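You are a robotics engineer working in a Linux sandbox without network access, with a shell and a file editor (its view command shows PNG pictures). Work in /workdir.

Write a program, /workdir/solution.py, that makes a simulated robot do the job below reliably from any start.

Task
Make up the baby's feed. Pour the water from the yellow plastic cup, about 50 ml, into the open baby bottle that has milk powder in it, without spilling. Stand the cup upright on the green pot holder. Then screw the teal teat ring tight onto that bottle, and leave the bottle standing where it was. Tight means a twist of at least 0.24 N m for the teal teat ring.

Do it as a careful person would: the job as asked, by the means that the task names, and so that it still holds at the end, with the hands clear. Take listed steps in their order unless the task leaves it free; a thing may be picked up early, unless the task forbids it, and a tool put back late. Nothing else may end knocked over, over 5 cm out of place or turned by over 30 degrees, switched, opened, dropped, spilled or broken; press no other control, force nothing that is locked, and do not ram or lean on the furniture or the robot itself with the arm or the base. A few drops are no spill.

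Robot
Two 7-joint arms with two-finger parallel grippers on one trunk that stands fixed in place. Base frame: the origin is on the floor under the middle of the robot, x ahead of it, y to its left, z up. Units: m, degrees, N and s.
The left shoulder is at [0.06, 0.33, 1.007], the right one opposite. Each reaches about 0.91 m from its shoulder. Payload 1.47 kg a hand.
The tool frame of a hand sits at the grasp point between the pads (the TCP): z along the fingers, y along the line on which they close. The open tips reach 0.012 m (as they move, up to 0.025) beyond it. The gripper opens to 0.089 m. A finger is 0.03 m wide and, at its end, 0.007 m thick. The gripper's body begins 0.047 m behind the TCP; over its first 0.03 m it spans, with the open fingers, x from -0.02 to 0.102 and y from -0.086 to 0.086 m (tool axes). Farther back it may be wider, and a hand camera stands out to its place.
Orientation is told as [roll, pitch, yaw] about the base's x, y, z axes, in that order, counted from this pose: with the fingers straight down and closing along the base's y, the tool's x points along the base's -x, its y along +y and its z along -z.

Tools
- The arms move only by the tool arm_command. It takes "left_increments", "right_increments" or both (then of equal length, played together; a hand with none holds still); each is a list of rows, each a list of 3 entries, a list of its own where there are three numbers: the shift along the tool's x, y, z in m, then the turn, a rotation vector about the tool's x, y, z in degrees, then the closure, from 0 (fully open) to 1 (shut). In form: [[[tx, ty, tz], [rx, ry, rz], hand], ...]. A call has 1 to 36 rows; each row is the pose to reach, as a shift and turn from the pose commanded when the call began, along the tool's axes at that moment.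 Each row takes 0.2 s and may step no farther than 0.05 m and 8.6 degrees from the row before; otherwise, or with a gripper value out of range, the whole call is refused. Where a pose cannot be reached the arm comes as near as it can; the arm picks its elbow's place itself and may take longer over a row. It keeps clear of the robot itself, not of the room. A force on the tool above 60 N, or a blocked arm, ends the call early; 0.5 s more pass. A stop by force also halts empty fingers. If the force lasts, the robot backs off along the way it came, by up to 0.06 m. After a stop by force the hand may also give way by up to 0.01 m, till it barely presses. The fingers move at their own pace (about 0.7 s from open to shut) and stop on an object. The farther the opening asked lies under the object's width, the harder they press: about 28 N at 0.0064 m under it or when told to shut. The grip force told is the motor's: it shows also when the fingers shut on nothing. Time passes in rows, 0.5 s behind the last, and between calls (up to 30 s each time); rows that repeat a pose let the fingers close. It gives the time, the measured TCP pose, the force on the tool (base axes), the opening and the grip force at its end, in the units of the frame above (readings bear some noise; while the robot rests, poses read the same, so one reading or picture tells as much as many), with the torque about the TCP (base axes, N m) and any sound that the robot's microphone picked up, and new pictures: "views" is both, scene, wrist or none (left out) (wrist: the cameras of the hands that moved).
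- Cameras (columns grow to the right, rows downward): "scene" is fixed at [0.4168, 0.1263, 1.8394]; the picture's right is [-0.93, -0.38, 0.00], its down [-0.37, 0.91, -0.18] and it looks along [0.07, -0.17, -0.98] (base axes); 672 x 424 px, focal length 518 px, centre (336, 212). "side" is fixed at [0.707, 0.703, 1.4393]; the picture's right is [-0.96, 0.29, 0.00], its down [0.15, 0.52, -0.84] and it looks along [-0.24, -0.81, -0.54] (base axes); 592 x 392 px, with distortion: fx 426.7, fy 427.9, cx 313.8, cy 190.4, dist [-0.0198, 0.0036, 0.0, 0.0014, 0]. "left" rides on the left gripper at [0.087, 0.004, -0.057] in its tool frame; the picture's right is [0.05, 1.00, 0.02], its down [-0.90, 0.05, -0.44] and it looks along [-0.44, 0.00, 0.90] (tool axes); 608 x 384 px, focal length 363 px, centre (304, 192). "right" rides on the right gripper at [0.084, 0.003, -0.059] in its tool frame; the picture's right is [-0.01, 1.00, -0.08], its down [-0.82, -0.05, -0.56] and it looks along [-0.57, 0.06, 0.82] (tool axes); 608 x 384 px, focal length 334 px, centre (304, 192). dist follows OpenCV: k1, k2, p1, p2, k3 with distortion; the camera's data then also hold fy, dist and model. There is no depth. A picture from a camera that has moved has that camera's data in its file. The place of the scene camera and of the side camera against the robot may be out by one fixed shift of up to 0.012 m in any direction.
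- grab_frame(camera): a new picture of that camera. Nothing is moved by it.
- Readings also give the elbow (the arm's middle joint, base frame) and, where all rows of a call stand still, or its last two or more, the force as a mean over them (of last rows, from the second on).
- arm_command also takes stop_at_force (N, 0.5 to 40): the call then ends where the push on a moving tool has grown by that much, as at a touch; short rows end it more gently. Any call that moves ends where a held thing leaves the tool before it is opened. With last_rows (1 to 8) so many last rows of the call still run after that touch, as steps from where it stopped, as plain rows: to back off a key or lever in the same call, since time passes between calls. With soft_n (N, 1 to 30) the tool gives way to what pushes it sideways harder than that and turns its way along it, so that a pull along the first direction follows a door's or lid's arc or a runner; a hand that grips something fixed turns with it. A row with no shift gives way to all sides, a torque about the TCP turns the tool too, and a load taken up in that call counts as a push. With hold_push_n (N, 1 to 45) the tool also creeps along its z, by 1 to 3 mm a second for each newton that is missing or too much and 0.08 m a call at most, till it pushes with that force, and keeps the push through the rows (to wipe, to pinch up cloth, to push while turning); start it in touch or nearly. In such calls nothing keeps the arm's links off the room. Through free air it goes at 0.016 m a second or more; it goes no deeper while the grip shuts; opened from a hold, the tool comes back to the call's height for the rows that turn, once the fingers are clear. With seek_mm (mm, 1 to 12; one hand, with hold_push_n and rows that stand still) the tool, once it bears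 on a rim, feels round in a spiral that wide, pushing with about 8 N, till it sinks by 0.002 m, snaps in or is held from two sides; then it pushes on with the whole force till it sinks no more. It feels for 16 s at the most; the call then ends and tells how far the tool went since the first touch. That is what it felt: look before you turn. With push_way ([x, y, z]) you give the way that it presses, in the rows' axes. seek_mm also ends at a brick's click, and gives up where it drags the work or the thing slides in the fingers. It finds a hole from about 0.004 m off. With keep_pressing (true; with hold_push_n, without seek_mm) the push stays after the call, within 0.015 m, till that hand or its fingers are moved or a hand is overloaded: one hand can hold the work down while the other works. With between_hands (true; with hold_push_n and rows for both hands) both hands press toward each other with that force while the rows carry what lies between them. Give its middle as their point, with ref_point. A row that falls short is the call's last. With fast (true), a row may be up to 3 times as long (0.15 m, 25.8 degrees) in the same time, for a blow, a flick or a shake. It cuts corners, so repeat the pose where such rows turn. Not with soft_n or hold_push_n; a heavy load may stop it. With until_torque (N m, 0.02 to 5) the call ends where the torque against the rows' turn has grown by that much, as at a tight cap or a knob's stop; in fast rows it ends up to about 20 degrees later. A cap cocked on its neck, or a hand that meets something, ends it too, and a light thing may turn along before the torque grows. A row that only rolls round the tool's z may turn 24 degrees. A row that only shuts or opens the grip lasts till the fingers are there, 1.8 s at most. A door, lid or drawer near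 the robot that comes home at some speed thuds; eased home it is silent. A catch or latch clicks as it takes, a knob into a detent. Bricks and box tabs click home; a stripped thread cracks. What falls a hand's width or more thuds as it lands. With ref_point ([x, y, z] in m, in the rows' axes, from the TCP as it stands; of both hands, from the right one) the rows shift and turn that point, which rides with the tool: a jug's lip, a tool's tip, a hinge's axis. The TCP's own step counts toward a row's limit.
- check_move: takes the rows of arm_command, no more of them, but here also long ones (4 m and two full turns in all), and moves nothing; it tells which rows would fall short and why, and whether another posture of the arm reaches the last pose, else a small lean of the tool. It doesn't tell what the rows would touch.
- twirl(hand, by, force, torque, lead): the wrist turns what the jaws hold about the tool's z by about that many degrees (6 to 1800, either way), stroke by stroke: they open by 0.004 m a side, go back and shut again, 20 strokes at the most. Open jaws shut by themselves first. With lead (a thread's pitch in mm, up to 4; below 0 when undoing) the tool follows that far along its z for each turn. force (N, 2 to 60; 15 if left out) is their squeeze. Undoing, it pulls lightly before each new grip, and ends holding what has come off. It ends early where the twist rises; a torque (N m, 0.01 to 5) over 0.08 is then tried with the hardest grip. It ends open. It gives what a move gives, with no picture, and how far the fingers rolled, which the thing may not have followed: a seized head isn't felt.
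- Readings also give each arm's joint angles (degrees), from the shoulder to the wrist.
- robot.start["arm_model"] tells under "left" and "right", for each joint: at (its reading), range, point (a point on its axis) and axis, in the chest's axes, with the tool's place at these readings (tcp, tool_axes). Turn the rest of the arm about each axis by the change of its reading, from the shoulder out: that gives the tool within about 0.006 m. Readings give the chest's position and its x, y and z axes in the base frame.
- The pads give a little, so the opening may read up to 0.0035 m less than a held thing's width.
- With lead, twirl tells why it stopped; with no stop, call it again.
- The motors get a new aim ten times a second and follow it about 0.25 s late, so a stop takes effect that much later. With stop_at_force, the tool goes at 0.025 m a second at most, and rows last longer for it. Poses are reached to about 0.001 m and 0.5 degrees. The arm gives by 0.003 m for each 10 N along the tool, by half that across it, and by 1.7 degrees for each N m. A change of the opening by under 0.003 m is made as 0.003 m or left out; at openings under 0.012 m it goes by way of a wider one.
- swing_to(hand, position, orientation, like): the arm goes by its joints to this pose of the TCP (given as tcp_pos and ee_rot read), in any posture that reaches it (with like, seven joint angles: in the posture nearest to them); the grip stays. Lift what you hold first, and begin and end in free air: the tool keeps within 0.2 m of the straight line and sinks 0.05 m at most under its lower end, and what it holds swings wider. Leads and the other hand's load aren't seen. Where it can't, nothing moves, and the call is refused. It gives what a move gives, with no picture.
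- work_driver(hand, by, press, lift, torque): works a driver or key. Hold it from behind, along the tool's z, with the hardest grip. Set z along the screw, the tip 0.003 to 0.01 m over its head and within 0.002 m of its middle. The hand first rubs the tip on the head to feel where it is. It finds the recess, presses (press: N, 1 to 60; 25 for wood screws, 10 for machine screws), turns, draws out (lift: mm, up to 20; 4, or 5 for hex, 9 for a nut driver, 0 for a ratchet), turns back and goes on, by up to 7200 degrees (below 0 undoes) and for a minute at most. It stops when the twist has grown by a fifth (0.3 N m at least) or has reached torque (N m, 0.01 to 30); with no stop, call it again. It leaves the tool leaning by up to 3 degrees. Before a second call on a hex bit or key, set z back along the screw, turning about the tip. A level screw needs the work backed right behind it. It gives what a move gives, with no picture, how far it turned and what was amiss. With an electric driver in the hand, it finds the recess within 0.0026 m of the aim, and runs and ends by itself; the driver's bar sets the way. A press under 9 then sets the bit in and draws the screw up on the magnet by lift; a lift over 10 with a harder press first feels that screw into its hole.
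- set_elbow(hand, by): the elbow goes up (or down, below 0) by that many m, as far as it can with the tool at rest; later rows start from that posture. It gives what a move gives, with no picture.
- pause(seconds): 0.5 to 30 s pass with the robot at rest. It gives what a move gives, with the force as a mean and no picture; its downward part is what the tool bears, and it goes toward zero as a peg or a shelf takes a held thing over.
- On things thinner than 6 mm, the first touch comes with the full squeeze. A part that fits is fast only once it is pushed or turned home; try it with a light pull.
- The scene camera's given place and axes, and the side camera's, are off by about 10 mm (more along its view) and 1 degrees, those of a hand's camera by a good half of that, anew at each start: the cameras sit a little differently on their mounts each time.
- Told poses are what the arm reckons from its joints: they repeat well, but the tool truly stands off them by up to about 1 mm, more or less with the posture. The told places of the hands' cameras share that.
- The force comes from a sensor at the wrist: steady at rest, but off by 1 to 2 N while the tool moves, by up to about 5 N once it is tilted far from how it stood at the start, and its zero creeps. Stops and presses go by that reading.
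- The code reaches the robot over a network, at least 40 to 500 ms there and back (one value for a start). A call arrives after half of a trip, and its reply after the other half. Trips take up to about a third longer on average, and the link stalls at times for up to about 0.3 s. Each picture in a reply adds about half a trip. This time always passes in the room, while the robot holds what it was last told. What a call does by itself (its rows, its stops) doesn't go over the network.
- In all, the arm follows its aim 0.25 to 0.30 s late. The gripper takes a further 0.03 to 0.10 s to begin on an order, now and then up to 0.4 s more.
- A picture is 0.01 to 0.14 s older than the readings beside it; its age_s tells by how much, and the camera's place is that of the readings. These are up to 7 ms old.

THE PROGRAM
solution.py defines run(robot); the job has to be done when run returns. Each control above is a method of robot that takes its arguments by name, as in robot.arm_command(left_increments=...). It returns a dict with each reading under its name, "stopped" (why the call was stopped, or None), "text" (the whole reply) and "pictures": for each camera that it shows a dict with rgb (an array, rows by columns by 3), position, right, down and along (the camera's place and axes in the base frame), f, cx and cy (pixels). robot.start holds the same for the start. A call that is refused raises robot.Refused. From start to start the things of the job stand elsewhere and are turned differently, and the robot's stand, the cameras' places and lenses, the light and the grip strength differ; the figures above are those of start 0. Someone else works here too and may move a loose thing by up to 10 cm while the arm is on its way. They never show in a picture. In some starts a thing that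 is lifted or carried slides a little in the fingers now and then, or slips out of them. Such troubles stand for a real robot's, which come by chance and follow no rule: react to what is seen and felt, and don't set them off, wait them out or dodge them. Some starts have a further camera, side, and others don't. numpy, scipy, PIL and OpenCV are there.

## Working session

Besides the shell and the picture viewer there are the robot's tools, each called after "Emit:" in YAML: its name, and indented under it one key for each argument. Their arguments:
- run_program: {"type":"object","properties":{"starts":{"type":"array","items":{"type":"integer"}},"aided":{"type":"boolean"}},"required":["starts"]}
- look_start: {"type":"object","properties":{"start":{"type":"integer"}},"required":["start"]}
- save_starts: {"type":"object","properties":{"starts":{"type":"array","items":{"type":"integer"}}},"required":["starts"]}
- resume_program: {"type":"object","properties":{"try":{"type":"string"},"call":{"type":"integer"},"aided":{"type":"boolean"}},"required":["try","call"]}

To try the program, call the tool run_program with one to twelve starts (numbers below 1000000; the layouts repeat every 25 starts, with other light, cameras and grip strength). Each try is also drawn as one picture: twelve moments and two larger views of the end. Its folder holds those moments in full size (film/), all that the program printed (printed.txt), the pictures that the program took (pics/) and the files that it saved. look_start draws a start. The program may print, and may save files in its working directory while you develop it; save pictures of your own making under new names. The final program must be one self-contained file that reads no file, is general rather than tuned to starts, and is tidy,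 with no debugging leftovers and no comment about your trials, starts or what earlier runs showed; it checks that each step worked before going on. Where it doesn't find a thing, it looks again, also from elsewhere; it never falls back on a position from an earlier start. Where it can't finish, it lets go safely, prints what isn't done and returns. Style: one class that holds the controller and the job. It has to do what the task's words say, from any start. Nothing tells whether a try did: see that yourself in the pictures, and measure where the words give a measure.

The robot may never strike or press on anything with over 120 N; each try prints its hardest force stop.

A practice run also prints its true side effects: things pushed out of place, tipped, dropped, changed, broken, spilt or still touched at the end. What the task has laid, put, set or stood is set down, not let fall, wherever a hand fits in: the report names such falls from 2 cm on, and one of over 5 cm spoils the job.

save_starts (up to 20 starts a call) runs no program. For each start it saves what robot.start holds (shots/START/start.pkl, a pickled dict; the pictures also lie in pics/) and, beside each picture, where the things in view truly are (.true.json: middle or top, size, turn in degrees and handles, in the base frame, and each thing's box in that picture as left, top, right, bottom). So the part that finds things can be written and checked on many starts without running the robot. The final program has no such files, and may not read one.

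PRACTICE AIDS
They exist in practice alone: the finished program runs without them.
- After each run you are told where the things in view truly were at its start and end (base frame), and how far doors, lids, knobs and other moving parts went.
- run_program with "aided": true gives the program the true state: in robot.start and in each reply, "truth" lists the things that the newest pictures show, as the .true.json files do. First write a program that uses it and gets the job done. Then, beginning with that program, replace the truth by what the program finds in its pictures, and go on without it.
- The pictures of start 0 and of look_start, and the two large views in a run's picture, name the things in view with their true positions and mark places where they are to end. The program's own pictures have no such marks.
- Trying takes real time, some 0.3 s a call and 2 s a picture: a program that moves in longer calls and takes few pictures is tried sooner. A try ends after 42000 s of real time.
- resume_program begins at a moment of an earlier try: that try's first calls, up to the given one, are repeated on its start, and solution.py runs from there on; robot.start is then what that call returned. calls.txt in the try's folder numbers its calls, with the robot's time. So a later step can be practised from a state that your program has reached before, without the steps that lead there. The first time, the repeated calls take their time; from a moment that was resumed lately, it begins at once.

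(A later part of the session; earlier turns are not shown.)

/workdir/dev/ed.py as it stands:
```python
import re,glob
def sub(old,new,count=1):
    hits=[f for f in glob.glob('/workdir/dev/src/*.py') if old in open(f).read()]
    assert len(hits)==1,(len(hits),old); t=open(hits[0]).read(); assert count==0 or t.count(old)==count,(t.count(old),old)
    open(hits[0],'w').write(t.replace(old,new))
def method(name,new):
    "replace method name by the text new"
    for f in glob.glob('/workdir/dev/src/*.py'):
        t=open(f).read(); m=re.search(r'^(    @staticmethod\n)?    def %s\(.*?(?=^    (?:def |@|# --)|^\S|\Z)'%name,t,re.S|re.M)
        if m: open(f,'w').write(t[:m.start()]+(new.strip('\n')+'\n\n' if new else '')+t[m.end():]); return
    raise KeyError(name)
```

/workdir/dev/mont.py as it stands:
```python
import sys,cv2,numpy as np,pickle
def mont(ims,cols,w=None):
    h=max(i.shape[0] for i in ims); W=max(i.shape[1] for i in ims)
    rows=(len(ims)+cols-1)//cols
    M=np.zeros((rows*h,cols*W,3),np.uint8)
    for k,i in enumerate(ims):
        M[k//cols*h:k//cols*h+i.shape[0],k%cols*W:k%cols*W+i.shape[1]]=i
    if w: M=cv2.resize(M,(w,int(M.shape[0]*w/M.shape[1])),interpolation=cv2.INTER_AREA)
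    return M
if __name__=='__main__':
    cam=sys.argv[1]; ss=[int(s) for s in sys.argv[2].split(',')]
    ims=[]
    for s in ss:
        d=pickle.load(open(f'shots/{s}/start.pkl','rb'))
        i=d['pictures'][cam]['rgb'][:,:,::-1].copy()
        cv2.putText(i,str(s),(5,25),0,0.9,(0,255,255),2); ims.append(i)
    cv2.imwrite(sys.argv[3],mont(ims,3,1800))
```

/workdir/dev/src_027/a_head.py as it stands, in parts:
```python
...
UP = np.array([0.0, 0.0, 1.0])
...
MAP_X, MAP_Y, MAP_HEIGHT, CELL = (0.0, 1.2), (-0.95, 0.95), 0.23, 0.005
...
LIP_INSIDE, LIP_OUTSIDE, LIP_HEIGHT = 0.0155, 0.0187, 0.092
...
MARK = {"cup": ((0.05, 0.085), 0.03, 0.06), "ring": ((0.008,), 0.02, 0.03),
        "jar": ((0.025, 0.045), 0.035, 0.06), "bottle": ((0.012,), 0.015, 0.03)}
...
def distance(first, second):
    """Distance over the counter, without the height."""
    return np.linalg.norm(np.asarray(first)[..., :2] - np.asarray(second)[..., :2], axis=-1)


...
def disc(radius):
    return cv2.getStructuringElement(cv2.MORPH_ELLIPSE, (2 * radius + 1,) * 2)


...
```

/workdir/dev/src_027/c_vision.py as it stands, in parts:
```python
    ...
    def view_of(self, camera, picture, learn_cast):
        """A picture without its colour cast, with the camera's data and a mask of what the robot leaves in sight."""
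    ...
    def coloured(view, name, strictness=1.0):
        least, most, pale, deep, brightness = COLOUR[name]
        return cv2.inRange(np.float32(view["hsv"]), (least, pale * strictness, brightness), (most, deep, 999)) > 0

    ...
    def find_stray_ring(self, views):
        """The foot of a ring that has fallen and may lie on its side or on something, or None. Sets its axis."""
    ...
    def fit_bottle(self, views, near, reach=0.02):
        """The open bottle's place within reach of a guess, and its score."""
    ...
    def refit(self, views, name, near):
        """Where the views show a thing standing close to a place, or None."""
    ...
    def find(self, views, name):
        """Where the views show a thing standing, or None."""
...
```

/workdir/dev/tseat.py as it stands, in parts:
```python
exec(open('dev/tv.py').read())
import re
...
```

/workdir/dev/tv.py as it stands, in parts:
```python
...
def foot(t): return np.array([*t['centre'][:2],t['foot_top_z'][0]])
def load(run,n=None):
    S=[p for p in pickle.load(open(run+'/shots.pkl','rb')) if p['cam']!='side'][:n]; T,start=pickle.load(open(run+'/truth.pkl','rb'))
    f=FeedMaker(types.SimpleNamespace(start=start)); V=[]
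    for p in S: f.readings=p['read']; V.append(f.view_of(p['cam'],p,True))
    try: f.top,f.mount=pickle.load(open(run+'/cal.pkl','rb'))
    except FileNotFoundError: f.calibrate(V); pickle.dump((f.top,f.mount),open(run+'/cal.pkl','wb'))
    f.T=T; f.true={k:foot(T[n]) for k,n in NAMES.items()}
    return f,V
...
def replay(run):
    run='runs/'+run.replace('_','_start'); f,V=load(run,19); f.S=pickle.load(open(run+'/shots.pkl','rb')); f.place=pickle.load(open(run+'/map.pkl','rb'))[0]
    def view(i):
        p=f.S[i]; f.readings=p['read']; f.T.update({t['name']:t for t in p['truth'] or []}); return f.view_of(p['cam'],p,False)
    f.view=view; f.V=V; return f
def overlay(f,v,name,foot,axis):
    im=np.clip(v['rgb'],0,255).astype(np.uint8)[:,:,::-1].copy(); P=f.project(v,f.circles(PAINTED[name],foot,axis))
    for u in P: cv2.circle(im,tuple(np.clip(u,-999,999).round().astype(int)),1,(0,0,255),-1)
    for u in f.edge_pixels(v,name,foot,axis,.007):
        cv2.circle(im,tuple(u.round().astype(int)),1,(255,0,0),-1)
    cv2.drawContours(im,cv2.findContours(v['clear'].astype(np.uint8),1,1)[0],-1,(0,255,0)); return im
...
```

View /workdir/runs/027_start1027/film.png

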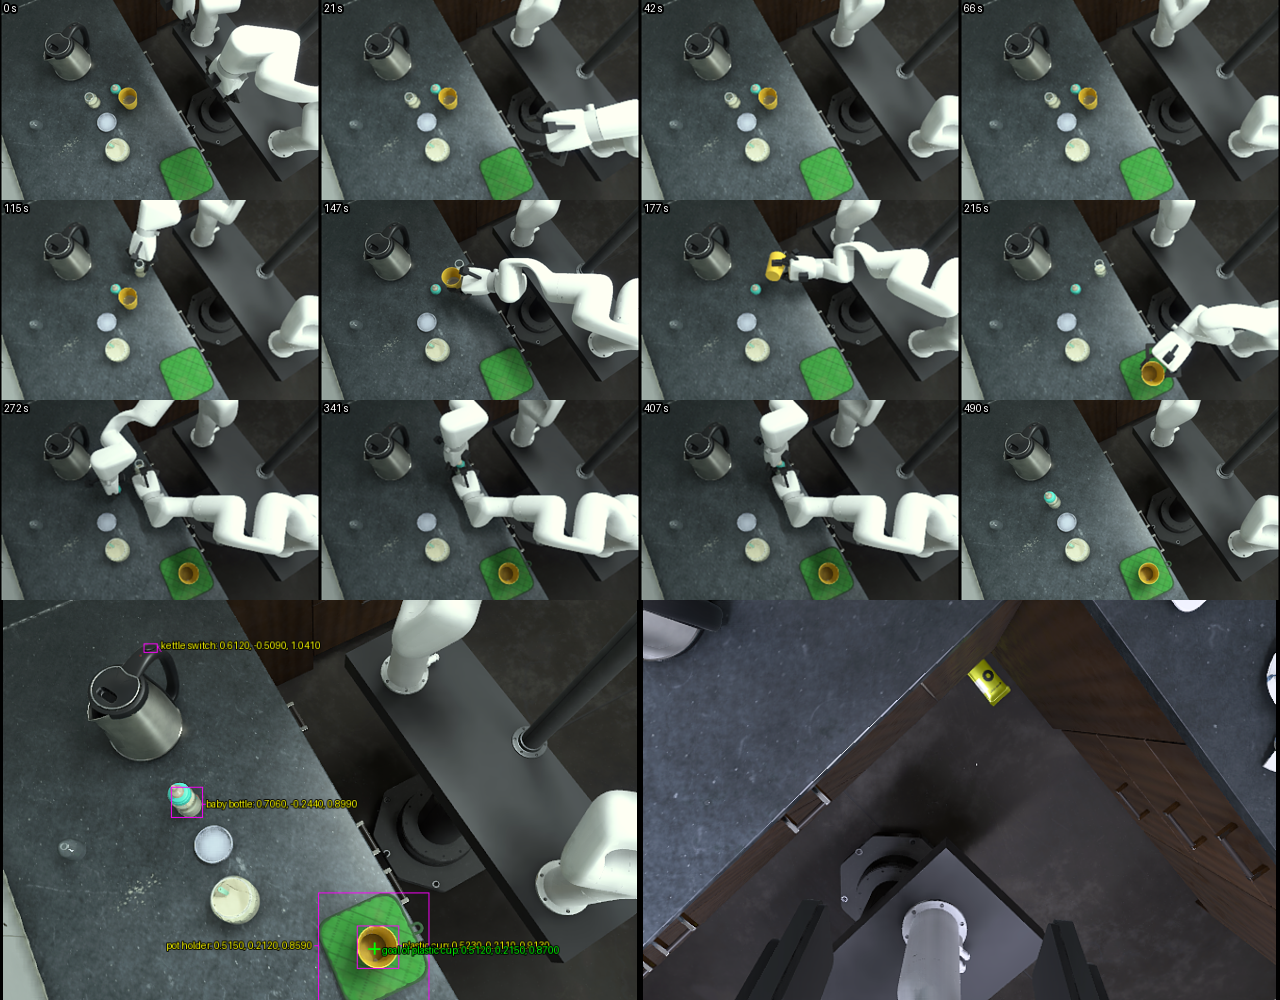

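```bash
cd /workdir && cat dev/tsplash.py | head -20; cat > dev/t2.py <<'E'
import sys,pickle,cv2,glob; sys.path.insert(0,'dev')
from mont import mont
ims=[]
for run in sorted(glob.glob('runs/%s*'%sys.argv[1])):
    S=pickle.load(open(run+'/shots.pkl','rb'))
    j=[k for k,p in enumerate(S) if p['tag'][-1]=='cap']
    if not j: continue
    im=S[j[0]-1]['rgb'][:,:,::-1].copy(); cv2.putText(im,run[14:],(5,25),0,0.8,(255,0,255),2); ims.append(cv2.resize(im,(608,384)))
cv2.imwrite('dev/m1.png',mont(ims,3,1800))
E
python dev/t2.py 027
```

```text
import sys,pickle,cv2,glob; sys.path.insert(0,'dev')
import numpy as np
from mont import mont
out=[]
for r in sorted(glob.glob('runs/*/ims.pkl'))[-int(sys.argv[1]):]:
    par,ims=pickle.load(open(r,'rb')); im=np.clip(ims[-1][90:340,190:480,::-1]*1.6,0,255).astype(np.uint8); im=cv2.resize(im,None,fx=2,fy=2,interpolation=cv2.INTER_CUBIC)
    cv2.putText(im,str(par),(5,25),0,0.9,(255,0,255),2); out.append(im)
cv2.imwrite('dev/m1.png',mont(out,3,1740))
```

View /workdir/dev/m1.png

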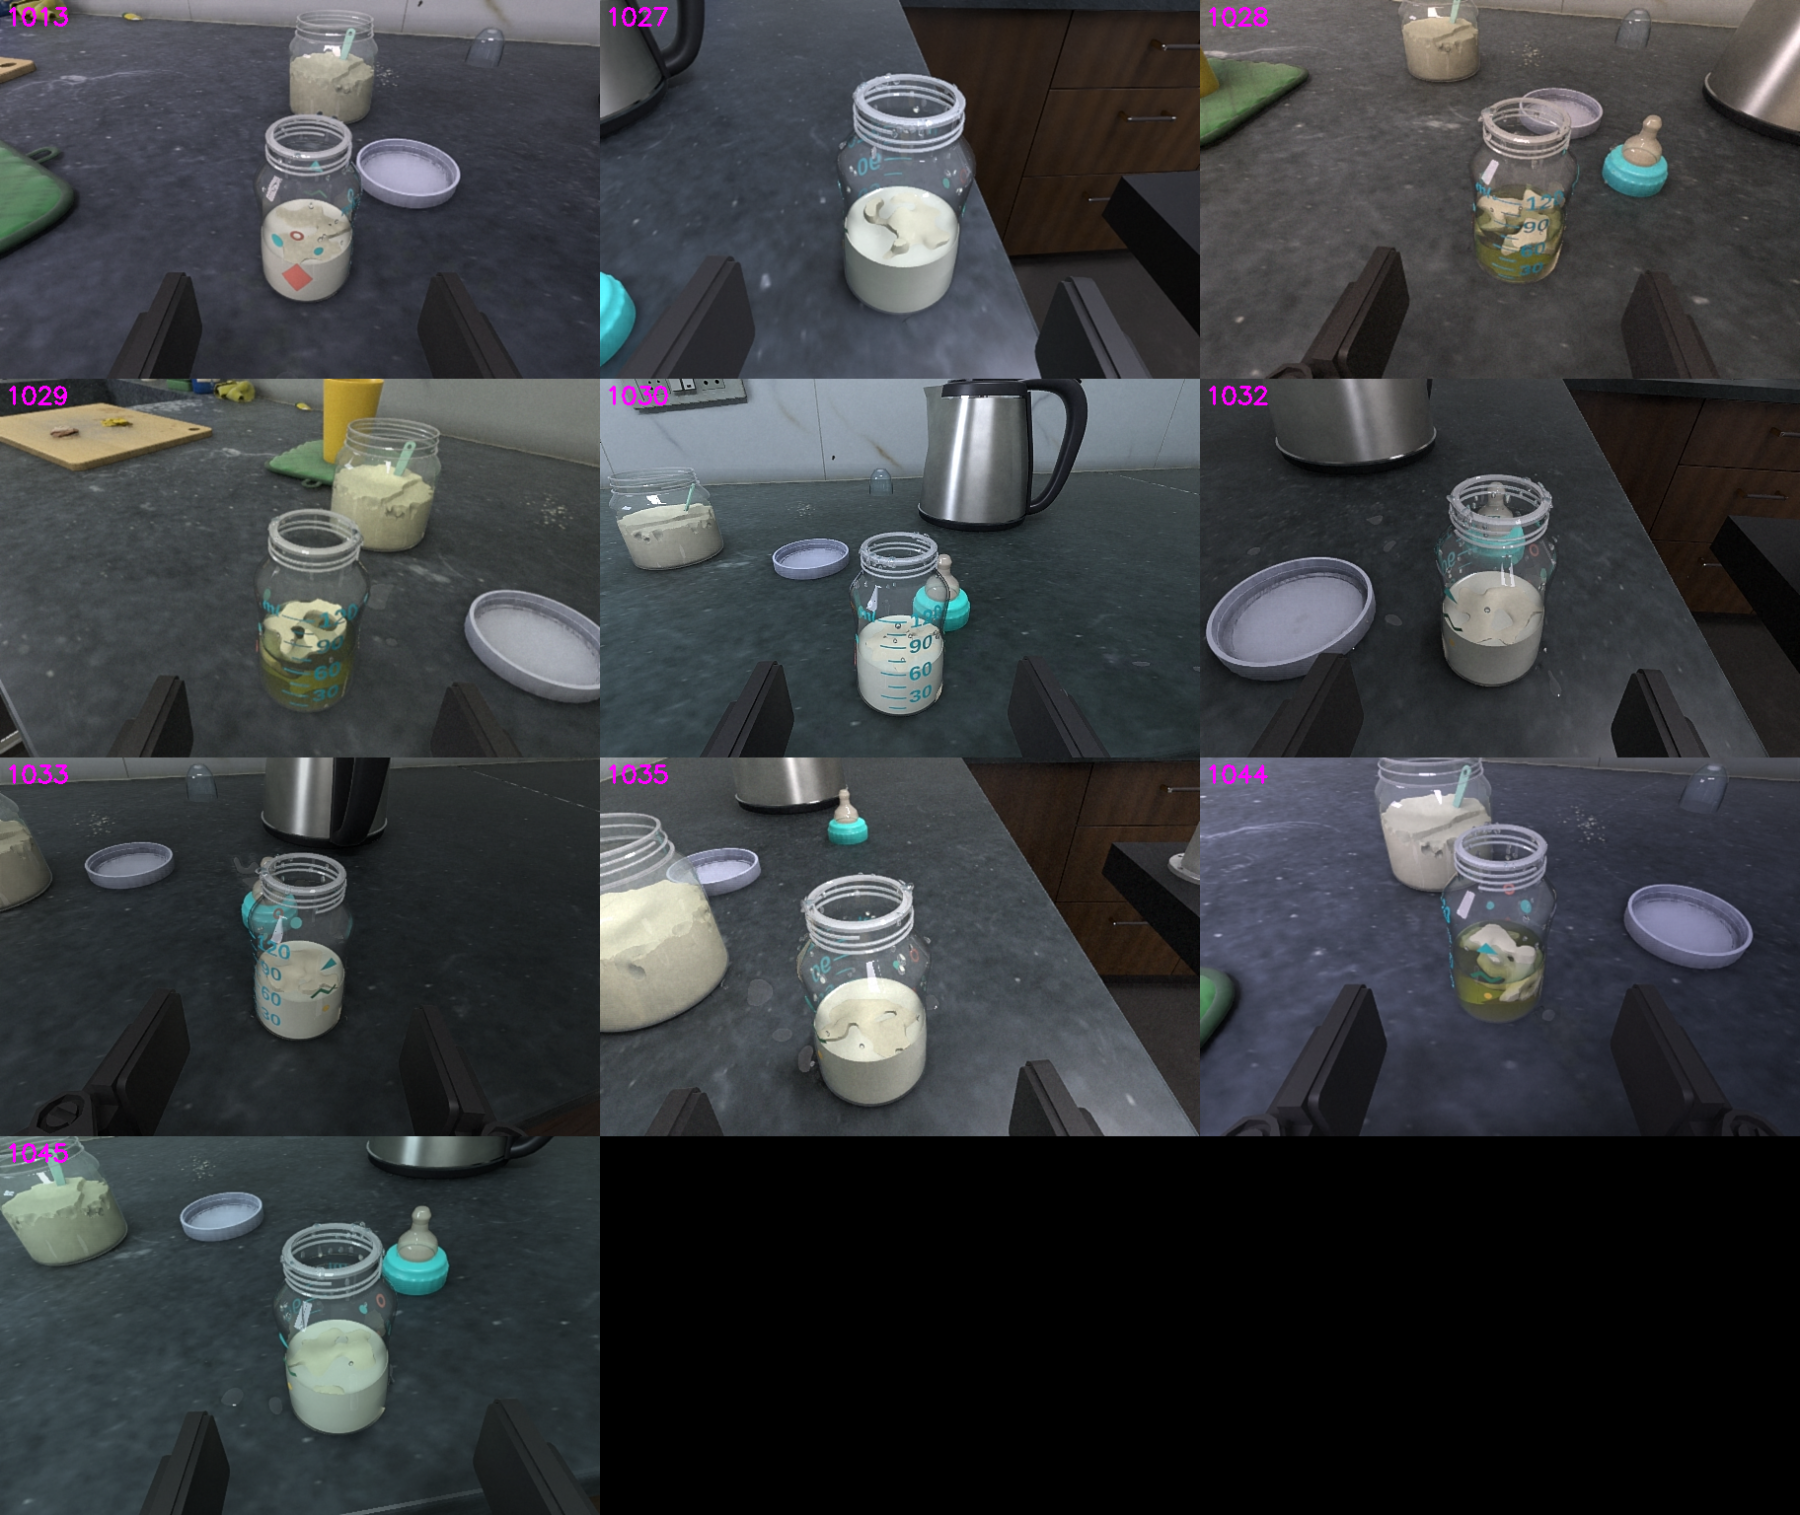

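```bash
cd /workdir && export OMP_NUM_THREADS=1 OPENBLAS_NUM_THREADS=1; cat > dev/t2.py <<'E'
import sys,pickle,glob
import numpy as np
for run in sorted(glob.glob('runs/*/shots.pkl')):
    try: S=pickle.load(open(run,'rb'))
    except Exception as e: continue
    first={}; out={}
    for i,p in enumerate(S):
        for t in p.get('truth') or []:
            c=np.array(t['centre'][:2]); first.setdefault(t['name'],c)
            d=np.linalg.norm(c-first[t['name']])
            if d>.008 and t['name'] not in out: out[t['name']]=(i,int(d*1e3),(p.get('tag') or [''])[-1])
    out={k:v for k,v in out.items() if not (k=='plastic cup' and v[2] in('watch','measure_cup') or k=='baby bottle' and v[2]=='release' or k=='teal teat ring' and v[2] in('seat','measure_ring'))}
    if out: print(run[5:-10],len(S),out)
E
python dev/t2.py
```

```text
Traceback (most recent call last):
  File "/workdir/dev/t2.py", line 11, in <module>
    if d>.008 and t['name'] not in out: out[t['name']]=(i,int(d*1e3),(p.get('tag') or [''])[-1])
                                                                     ~~~~~~~~~~~~~~~~~~~~~~^^^^
TypeError: 'int' object is not subscriptable
```

```bash
cd /workdir && sed -i "s#glob.glob('runs/\*/shots.pkl')#glob.glob('runs/0[12]*_start1???/shots.pkl')#" dev/t2.py && python dev/t2.py
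```

```text
026_start1013 74 {'teal teat ring': (34, 282, 'release')}
```

```bash
cd /workdir && export OMP_NUM_THREADS=1 OPENBLAS_NUM_THREADS=1; cat > dev/e1.py <<'E'
import sys; sys.path.insert(0,'dev')
from ed import *
method('marks','''
    @staticmethod
    def summits(scores, grid, gap, least):
        """The points of a grid with the highest scores, no two within a gap of so many cells."""
        while scores.max() > least:
            row, column = np.unravel_index(scores.argmax(), scores.shape)
            yield grid[row, column].copy()
            cv2.circle(scores, (int(column), int(row)), gap, 0, -1)

    def marks(self, views, name, level, count):
        """The places at which the views best agree on a patch of the thing's colour and size."""
        heights, inner, outer = MARK[name]
        core, gap = disc(round(inner / CELL)), round(outer / CELL)
        surround = disc(gap + 3) - np.pad(disc(gap), 3)
        masks = [self.coloured(view, name) for view in views]
        layers = [self.votes(views, masks, self.grid(CELL, level + height)) for height in heights]
        scores = np.min([cv2.filter2D(votes, -1, core / core.sum()) - cv2.filter2D(votes, -1, surround / surround.sum())
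                         for votes in layers], 0)
        return itertools.islice(self.summits(scores, self.grid(CELL, level), gap, 0.22), count)

    def lip_marks(self, views, count):
        """The places over which the views best agree on a thin, pale circle like the open bottle's lip."""
        cell = CELL / 3
        grid = self.grid(cell, self.top + LIP_HEIGHT)
        ridges = []
        for view in views:
            white = np.float32(view["white"])
            ridges.append(np.float16(np.tanh((white - cv2.medianBlur(np.uint8(40 * white), 11) / 40) / 0.3)))
        radius = round((LIP_INSIDE + LIP_OUTSIDE) / 2 / cell)
        inside, lip, outside = (cv2.circle(np.zeros((2 * radius + 7,) * 2), (radius + 3,) * 2, radius + more, 1)
                                for more in (-3, 0, 3))
        scores = cv2.filter2D(self.votes(views, ridges, grid), -1,
                              lip / lip.sum() - (inside / inside.sum() + outside / outside.sum()) / 2)
        return [top - LIP_HEIGHT * UP for top in itertools.islice(self.summits(scores, grid, 2 * radius, 0.05), count)]
''')
E
python dev/e1.py; cat > dev/t1.py <<'E'
import sys; sys.path.insert(0,'dev')
from tv import *
R=sorted(glob.glob('runs/02[67]*/map.pkl'))[int(sys.argv[1])::2]
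for r in R:
    f=replay(r[5:-8].replace('start','')); t=time.time()
    def rep(V,true):
        M=f.lip_marks(V,5); F=[f.fit_bottle(V,m,.006) for m in M]; d=[distance(p,true) for p,s in F]; i=int(np.argmin(d))
        return 'rank%d err%.1f'%(i,d[i]*1e3),[int(s*100) for p,s in F]
    out=[rep(f.V,f.true['bottle']),'%.1fs'%(time.time()-t)]
    W=[i for i,p in enumerate(f.S) if p['tag'][-1]=='watch'][:2]; V=[f.view(i) for i in W]; true=foot(f.T['baby bottle'])
    print(r[5:-8],*out,rep(V,true),flush=True)
E
(python dev/t1.py 0 > /tmp/m1.txt 2>&1 & python dev/t1.py 1 > /tmp/m2.txt 2>&1; wait); cat /tmp/m1.txt /tmp/m2.txt
```

```text
026_start1013 ('rank0 err0.3', [67, 17, 18, 15, 12]) 1.0s ('rank0 err0.2', [75, 22, 27, 15, 14])
026_start1017 ('rank0 err1.3', [55, 6, 10, 13, 7]) 0.9s ('rank0 err0.9', [65, 23, 11, 28, 18])
026_start1021 ('rank0 err0.9', [69, 13, 16, 10, 9]) 0.9s ('rank0 err1.0', [73, 18, 20, 19, 16])
026_start1023 ('rank0 err0.4', [63, 15, 9, 10, 7]) 1.0s ('rank0 err0.1', [65, 17, 13, 27, 17])
026_start1031 ('rank0 err1.2', [65, 9, 9, 15, 7]) 0.9s ('rank0 err1.2', [78, 12, 19, 14, 15])
026_start1049 ('rank0 err0.5', [67, 14, 16, 8, 10]) 0.9s ('rank0 err1.0', [66, 33, 29, 34, 26])
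027_start1027 ('rank0 err2.0', [62, 14, 16, 11, 13]) 1.0s ('rank0 err0.9', [74, 22, 21, 13, 22])
027_start1029 ('rank0 err0.4', [63, 12, 11, 11, 9]) 1.0s ('rank0 err0.1', [76, 26, 27, 19, 20])
027_start1032 ('rank0 err0.3', [57, 9, 9, 9, 12]) 0.9s ('rank0 err0.3', [65, 29, 29, 31, 20])
027_start1035 ('rank0 err1.2', [62, 12, 14, 12, 12]) 0.9s ('rank0 err0.9', [64, 29, 22, 12, 15])
027_start1045 ('rank0 err0.6', [63, 19, 12, 9, 5]) 0.8s ('rank0 err0.9', [68, 28, 22, 19, 22])
026_start1016 ('rank0 err0.9', [54, 14, 17, 13, 10]) 1.0s ('rank0 err1.0', [76, 28, 23, 30, 21])
026_start1018 ('rank0 err0.8', [61, 11, 9, 8, 9]) 1.0s ('rank0 err1.3', [63, 25, 16, 26, 12])
026_start1022 ('rank0 err0.6', [64, 9, 9, 9, 9]) 0.9s ('rank0 err1.0', [81, 14, 26, 17, 16])
026_start1026 ('rank0 err0.3', [66, 10, 12, 6, 9]) 1.0s ('rank0 err0.4', [69, 10, 31, 25, 15])
026_start1040 ('rank0 err0.2', [48, 13, 8, 11, 13]) 0.9s ('rank0 err0.1', [72, 12, 38, 19, 20])
027_start1013 ('rank0 err0.3', [68, 16, 17, 15, 7]) 0.9s ('rank0 err0.4', [74, 21, 27, 15, 18])
027_start1028 ('rank0 err1.6', [58, 7, 13, 12, 13]) 1.0s ('rank0 err1.3', [71, 14, 24, 26, 27])
027_start1030 ('rank0 err0.5', [66, 11, 13, 19, 9]) 1.0s ('rank0 err0.7', [68, 24, 25, 16, 22])
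027_start1033 ('rank0 err0.3', [68, 16, 11, 10, 12]) 0.9s ('rank0 err0.7', [74, 33, 12, 19, 21])
027_start1044 ('rank0 err0.8', [57, 14, 18, 8, 16]) 0.9s ('rank1 err0.4', [26, 69, 31, 19, 17])
```

```bash
cd /workdir && grep -h "refit bottle" runs/02[67]*/log.txt | sed 's/.*q//' | sort -n | head -12 | tr '\n' ' '; echo; grep "refit cup" runs/02[67]*/log.txt | sed 's/.*q//' | sort -n | head -12 | tr '\n' ' '; echo;  grep "refit ring" runs/02[67]*/log.txt | sed 's/.*q//' | sort -n | head -12 | tr '\n' ' '; echo; grep -h "update_load" runs/02[67]*/log.txt | sed 's/.* q//; s/ .*//' | sort -n | uniq -c | tr '\n' ' '; grep "refit cup.*q0\.[456]" runs/02[67]*/log.txt
```

```text
0.62 0.62 0.64 0.64 0.65 0.66 0.66 0.67 0.69 0.69 0.69 0.70 
0.52 0.53 0.55 0.57 0.59 0.60 0.63 0.63 0.66 0.69 0.70 0.73 
1.00 1.00 1.00 1.00 1.00 1.00 1.00 1.00 1.00 1.00 1.00 1.00 
      1 0.6       8 0.7      29 0.8      47 0.9      81 1.0 runs/026_start1016/log.txt:102   refit cup pic 19 [ 0.6 -0.8] err [ 0.5 -1.3] q0.55
runs/026_start1016/log.txt:187   refit cup pic 30 [-1.3 -8.8] err [ 0.7 -1.1] q0.57
runs/026_start1017/log.txt:130   refit cup pic 21 [ 0.3 -2.2] err [ 0.3 -1.5] q0.63
runs/026_start1021/log.txt:96   refit cup pic 19 [-1.2 -0. ] err [-0.5 -0.2] q0.69
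runs/026_start1040/log.txt:142   refit cup pic 21 [-0.5 -0.5] err [ 0.  -0.6] q0.53
runs/026_start1040/log.txt:223   refit cup pic 32 [-0.1 -0.6] err [ 0.8 -1.1] q0.63
runs/027_start1027/log.txt:138   refit cup pic 21 [-0.3  1.1] err [-0.2  0.5] q0.52
runs/027_start1028/log.txt:90   refit cup pic 19 [ 1.5 -0.6] err [ 1.2 -0.8] q0.60
runs/027_start1029/log.txt:132   refit cup pic 21 [-0.4  0.4] err [-0.6  0.4] q0.66
runs/027_start1032/log.txt:88   refit cup pic 19 [-0.3  0.2] err [ 0.4 -0.1] q0.59
```

```bash
cd /workdir && python - <<'E'
t=open('dev/tv.py').read()
t=t.replace("return f.view_of(p['cam'],p,False)","return dict(f.view_of(p['cam'],p,False),rgb=p['rgb'])")
open('dev/tv.py','w').write(t)
E
cat > dev/t1.py <<'E'
import sys; sys.path.insert(0,'dev')
from tv import *
ims=[]
for r,i in (('027_1027',21),('026_1016',19),('026_1040',21),('026_1016',30)):
    f=replay(r); v=f.view(i); near=foot(f.T['plastic cup']); p=f.refit([v],'cup',near); print(f.quality,f.bias,f.S[i].get('dist'),f.T['plastic cup']['size']); ims.append(overlay(f,v,'cup',p,UP))
cv2.imwrite('dev/m1.png',mont(ims,2,1600))
E
python dev/t1.py
```

```text
0.524390243902439 1.490155959110346 None [0.074, 0.072, 0.1]
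0.5679012345679012 0.17486097604842904 None [0.074, 0.072, 0.1]
0.5581395348837209 1.3900614577268948 None [0.074, 0.072, 0.1]
0.5238095238095238 0.7040711685914415 None [0.074, 0.072, 0.1]
```

View /workdir/dev/m1.png

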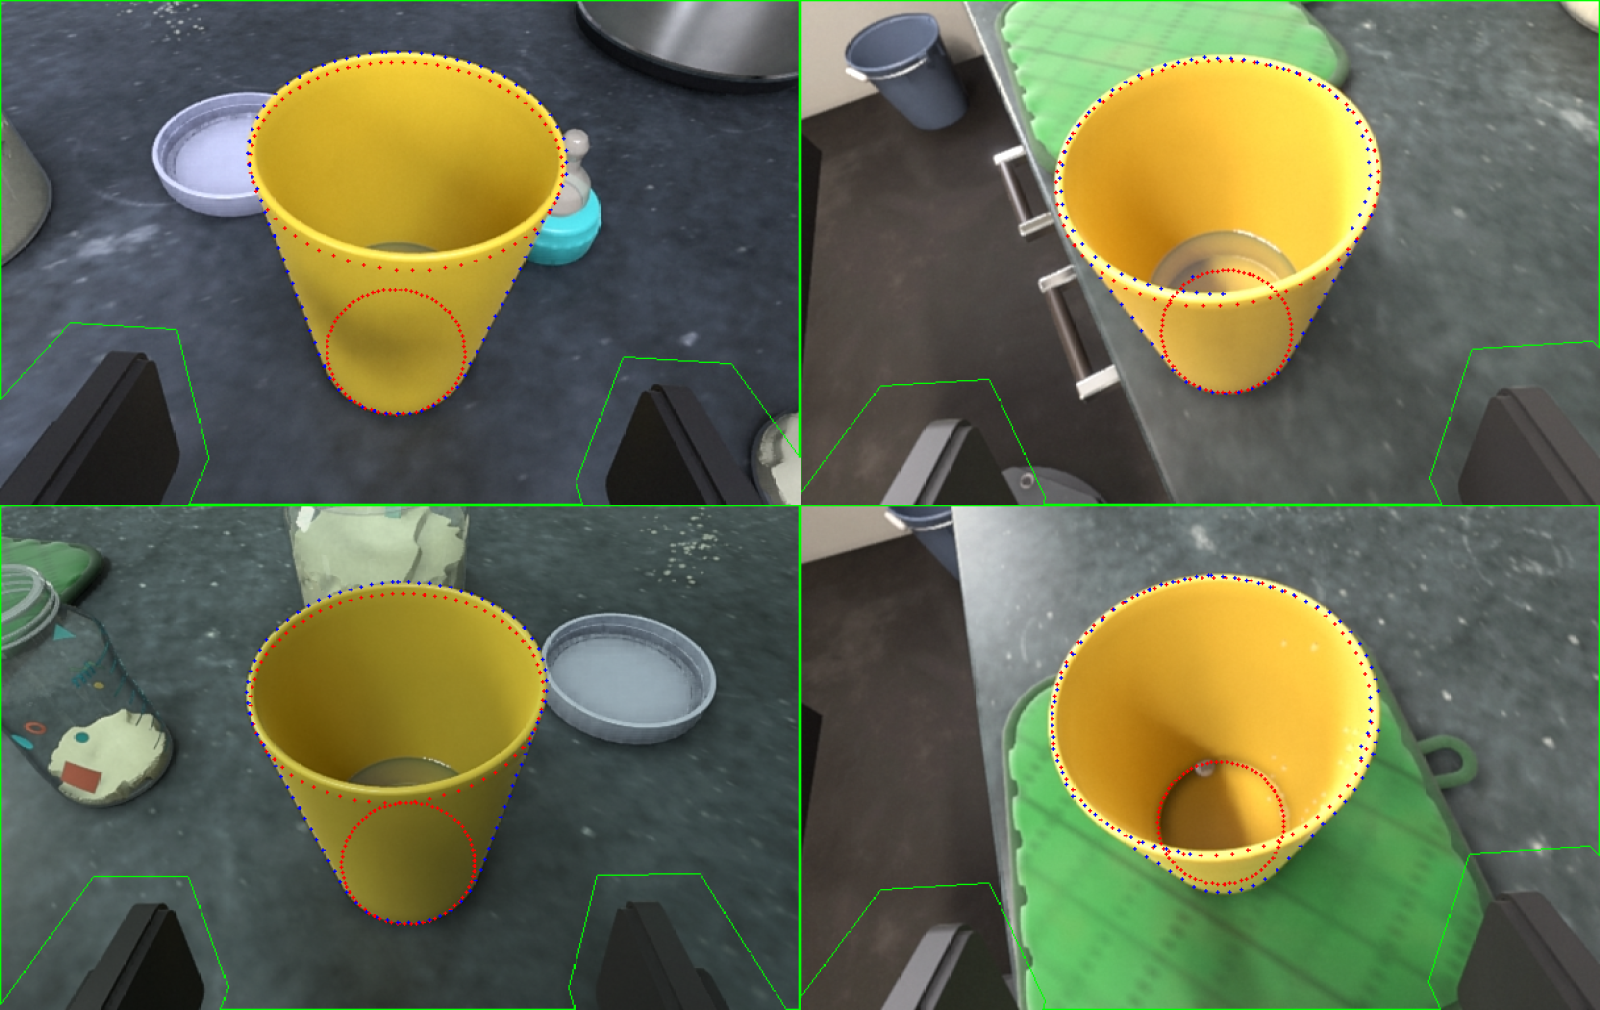

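```bash
cd /workdir && export OMP_NUM_THREADS=1 OPENBLAS_NUM_THREADS=1; grep -n -A14 "# grasp call.*ring" runs/026_start1013/raw.txt | cut -c1-200 | head -20; grep "update_load" runs/027_start1013/log.txt runs/026_start1013/log.txt | cut -d: -f2; cat > dev/t1.py <<'E'
import sys; sys.path.insert(0,'dev')
from tv import *
R=sorted(glob.glob('runs/02[67]*/map.pkl'))[int(sys.argv[1])::2]
for r in R:
    f=replay(r[5:-8].replace('start','')); out=[]
    for n in('cup','ring'):
        p=f.find(f.V,n); out+=[n,'%.2f'%f.quality]
    print(r[14:-8],*out,end=' | ')
    if '026_start1013' in r:
        V=[f.view(i) for i in range(36,55)]; print('LYING',f.find(V,'ring'),f.quality,f.find_stray_ring(V),f.quality)
E
(python dev/t1.py 0 > /tmp/m1.txt 2>&1 & python dev/t1.py 1 > /tmp/m2.txt 2>&1; wait); cat /tmp/m1.txt /tmp/m2.txt
```

```text
83:# grasp call 93 pic 33 ring right 1.1 [ 8.  0. 90.] [  7  11   0 118   0  50   0]
84-94 183.3 swing r [0.5537, -0.2594, 1.0832] [0.2, 0.1, -171.8] [0.1, 0.4, -0.1] [-0.05, 0.03, 0.0] 0.0887 0.1 [ 0  4  8 93  0 82  0] 
85-95 184.4 arm_c r [0.5539, -0.2613, 1.0841] [0.1, 0.1, -171.8] [0.1, 0.3, 0.1] [-0.03, 0.01, 0.0] 0.0701 0.1 [ 0  4  8 93  0 82  0] 
86-96 186.4 arm_c r [0.554, -0.2609, 0.9461] [0.1, 0.1, -171.8] [0.1, 0.3, 0.2] [-0.04, 0.02, 0.0] 0.0701 0.1 [  0   6   8 112  -1  60   0] 
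87-#   refit ring pic 33 [-0.2  0.9] err [-1.1 -0.1] q1.00
88-98 190.3 arm_c r [0.5538, -0.2601, 0.8766] [0.1, 0.1, -171.8] [0.3, 0.2, 0.2] [-0.03, 0.05, 0.0] 0.0701 0.1 [  0  11   8 118  -2  50   1] 
89-99 191.5 arm_c r [0.5541, -0.2601, 0.8776] [0.1, 0.1, -171.8] [-0.3, 1.1, 1.9] [0.03, 0.03, 0.0] 0.0453 27.6 [  0  11   8 118  -2  50   1] 
90-#   grasp w45.3
91-100 194.4 arm_c r [0.5397, -0.18, 0.9963] [0.2, 0.0, -168.0] [0.1, 0.2, 0.1] [-0.02, 0.02, 0.0] 0.0288 0.1 [  5   5  12 105  -1  69   6] stopped in row 12 (right hand): the held thing left the tool
92-# EXTRA {'heard': 'thud'}
93-# clear_hands call 100 pic 34
94-101 195.6 arm_c r [0.5397, -0.1799, 0.9963] [0.2, 0.0, -168.0] [-0.1, 0.1, 0.1] [-0.01, -0.02, 0.0] 0.0701 0.1 [  5   5  12 105  -1  69   6] 
95-102 197.7 arm_c r [0.5393, -0.1798, 1.0664] [0.2, 0.0, -168.0] [0.2, 0.3, -0.1] [-0.04, 0.04, 0.0] 0.0701 0.1 [ 5  4 12 95 -1 80  6] 
96-104 198.6 arm_c r [0.5394, -0.1799, 1.0839] [0.1, 0.0, -168.0] [0.4, 0.2, -0.3] [-0.02, 0.07, 0.0] 0.0701 0.2 [ 5  5 12 92 -1 83  6] 
97-105 200.6 swing r [0.2676, -0.5787, 1.2762] [0.0, 16.3, 129.9] [0.0, 0.4, -0.1] [-0.05, 0.0, -0.01] 0.0701 0.0 [-49 -30   0  97   0  96   0] 
103   update_load cup [-61.3  -0.1  15.6] dip10.1 q0.8 w67.9 err [ 1.1 -0.4  0.5] tilt 9.9/11
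110   update_load cup [-61.   -0.1  15.2] dip9.9 q0.8 w67.9 err [ 0.9 -0.5  0.6] tilt 45.0/45
114   update_load cup [-61.1  -0.4  15.4] dip10.1 q0.8 w67.9 err [0.6 0.  0.6] tilt 55.8/56
128   update_load cup [-52.4   0.1  14.5] dip10.0 q0.9 w66.7 err [ 1.  -0.4  0.8] tilt 56.2/56
134   update_load cup [-52.4  -0.2  14. ] dip9.9 q1.0 w66.7 err [0.6 0.1 1.2] tilt 0.4/1
148   update_load cup [-47.7  -0.2  13.4] dip9.7 q0.8 w66.0 err [0.1 0.3 1.1] tilt 0.3/1
198   update_load ring [-0.1  0.2 23.4] dip89.3 q1.0 w45.3 err [-0.1 -0.5  0.7] tilt 0.6/0
202   update_load ring [-0.7  0.1 23.7] dip89.7 q1.0 w45.3 err [-1.4 -0.8  0.4] tilt 0.3/0
109   update_load cup [-61.   -0.   21.1] dip14.1 q0.8 w68.5 err [ 0.3 -0.2  0.8] tilt 11.9/13
116   update_load cup [-61.   -0.1  20.7] dip13.8 q0.8 w68.5 err [ 0.7 -0.4  1.2] tilt 44.9/45
120   update_load cup [-61.1   0.   21.1] dip14.1 q0.8 w68.5 err [ 0.4 -0.5  0.8] tilt 56.0/56
134   update_load cup [-61.2   0.1  21.2] dip14.1 q0.9 w68.5 err [ 0.7 -0.4  0.5] tilt 56.2/56
139   update_load cup [-61.1  -0.   20.5] dip13.9 q1.0 w68.5 err [ 0.8 -0.4  0.7] tilt 0.3/1
150   update_load cup [-61.1   0.   20.8] dip13.9 q1.0 w68.5 err [-0.1  0.   1.1] tilt 0.1/1
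1013 cup 0.98 ring 0.96 | LYING None 0.9627329192546584 [0.4 0.  0.9] 1.0
1017 cup 0.97 ring 1.00 | 1021 cup 0.96 ring 0.96 | 1023 cup 0.92 ring 0.96 | 1031 cup 0.97 ring 0.89 | 1049 cup 0.96 ring 0.98 | 1027 cup 0.92 ring 0.91 | 1029 cup 0.95 ring 0.96 | 1032 cup 0.91 ring 0.92 | 1035 cup 0.96 ring 0.97 | 1045 cup 0.96 ring 0.96 | 1016 cup 0.94 ring 0.96 | 1018 cup 0.99 ring 0.95 | 1022 cup 0.95 ring 0.91 | 1026 cup 0.93 ring 0.97 | 1040 cup 0.91 ring 0.95 | 1013 cup 0.97 ring 0.94 | 1028 cup 0.91 ring 0.88 | 1030 cup 0.97 ring 0.89 | 1033 cup 0.95 ring 0.99 | 1044 cup 0.88 ring 0.88 | 
```

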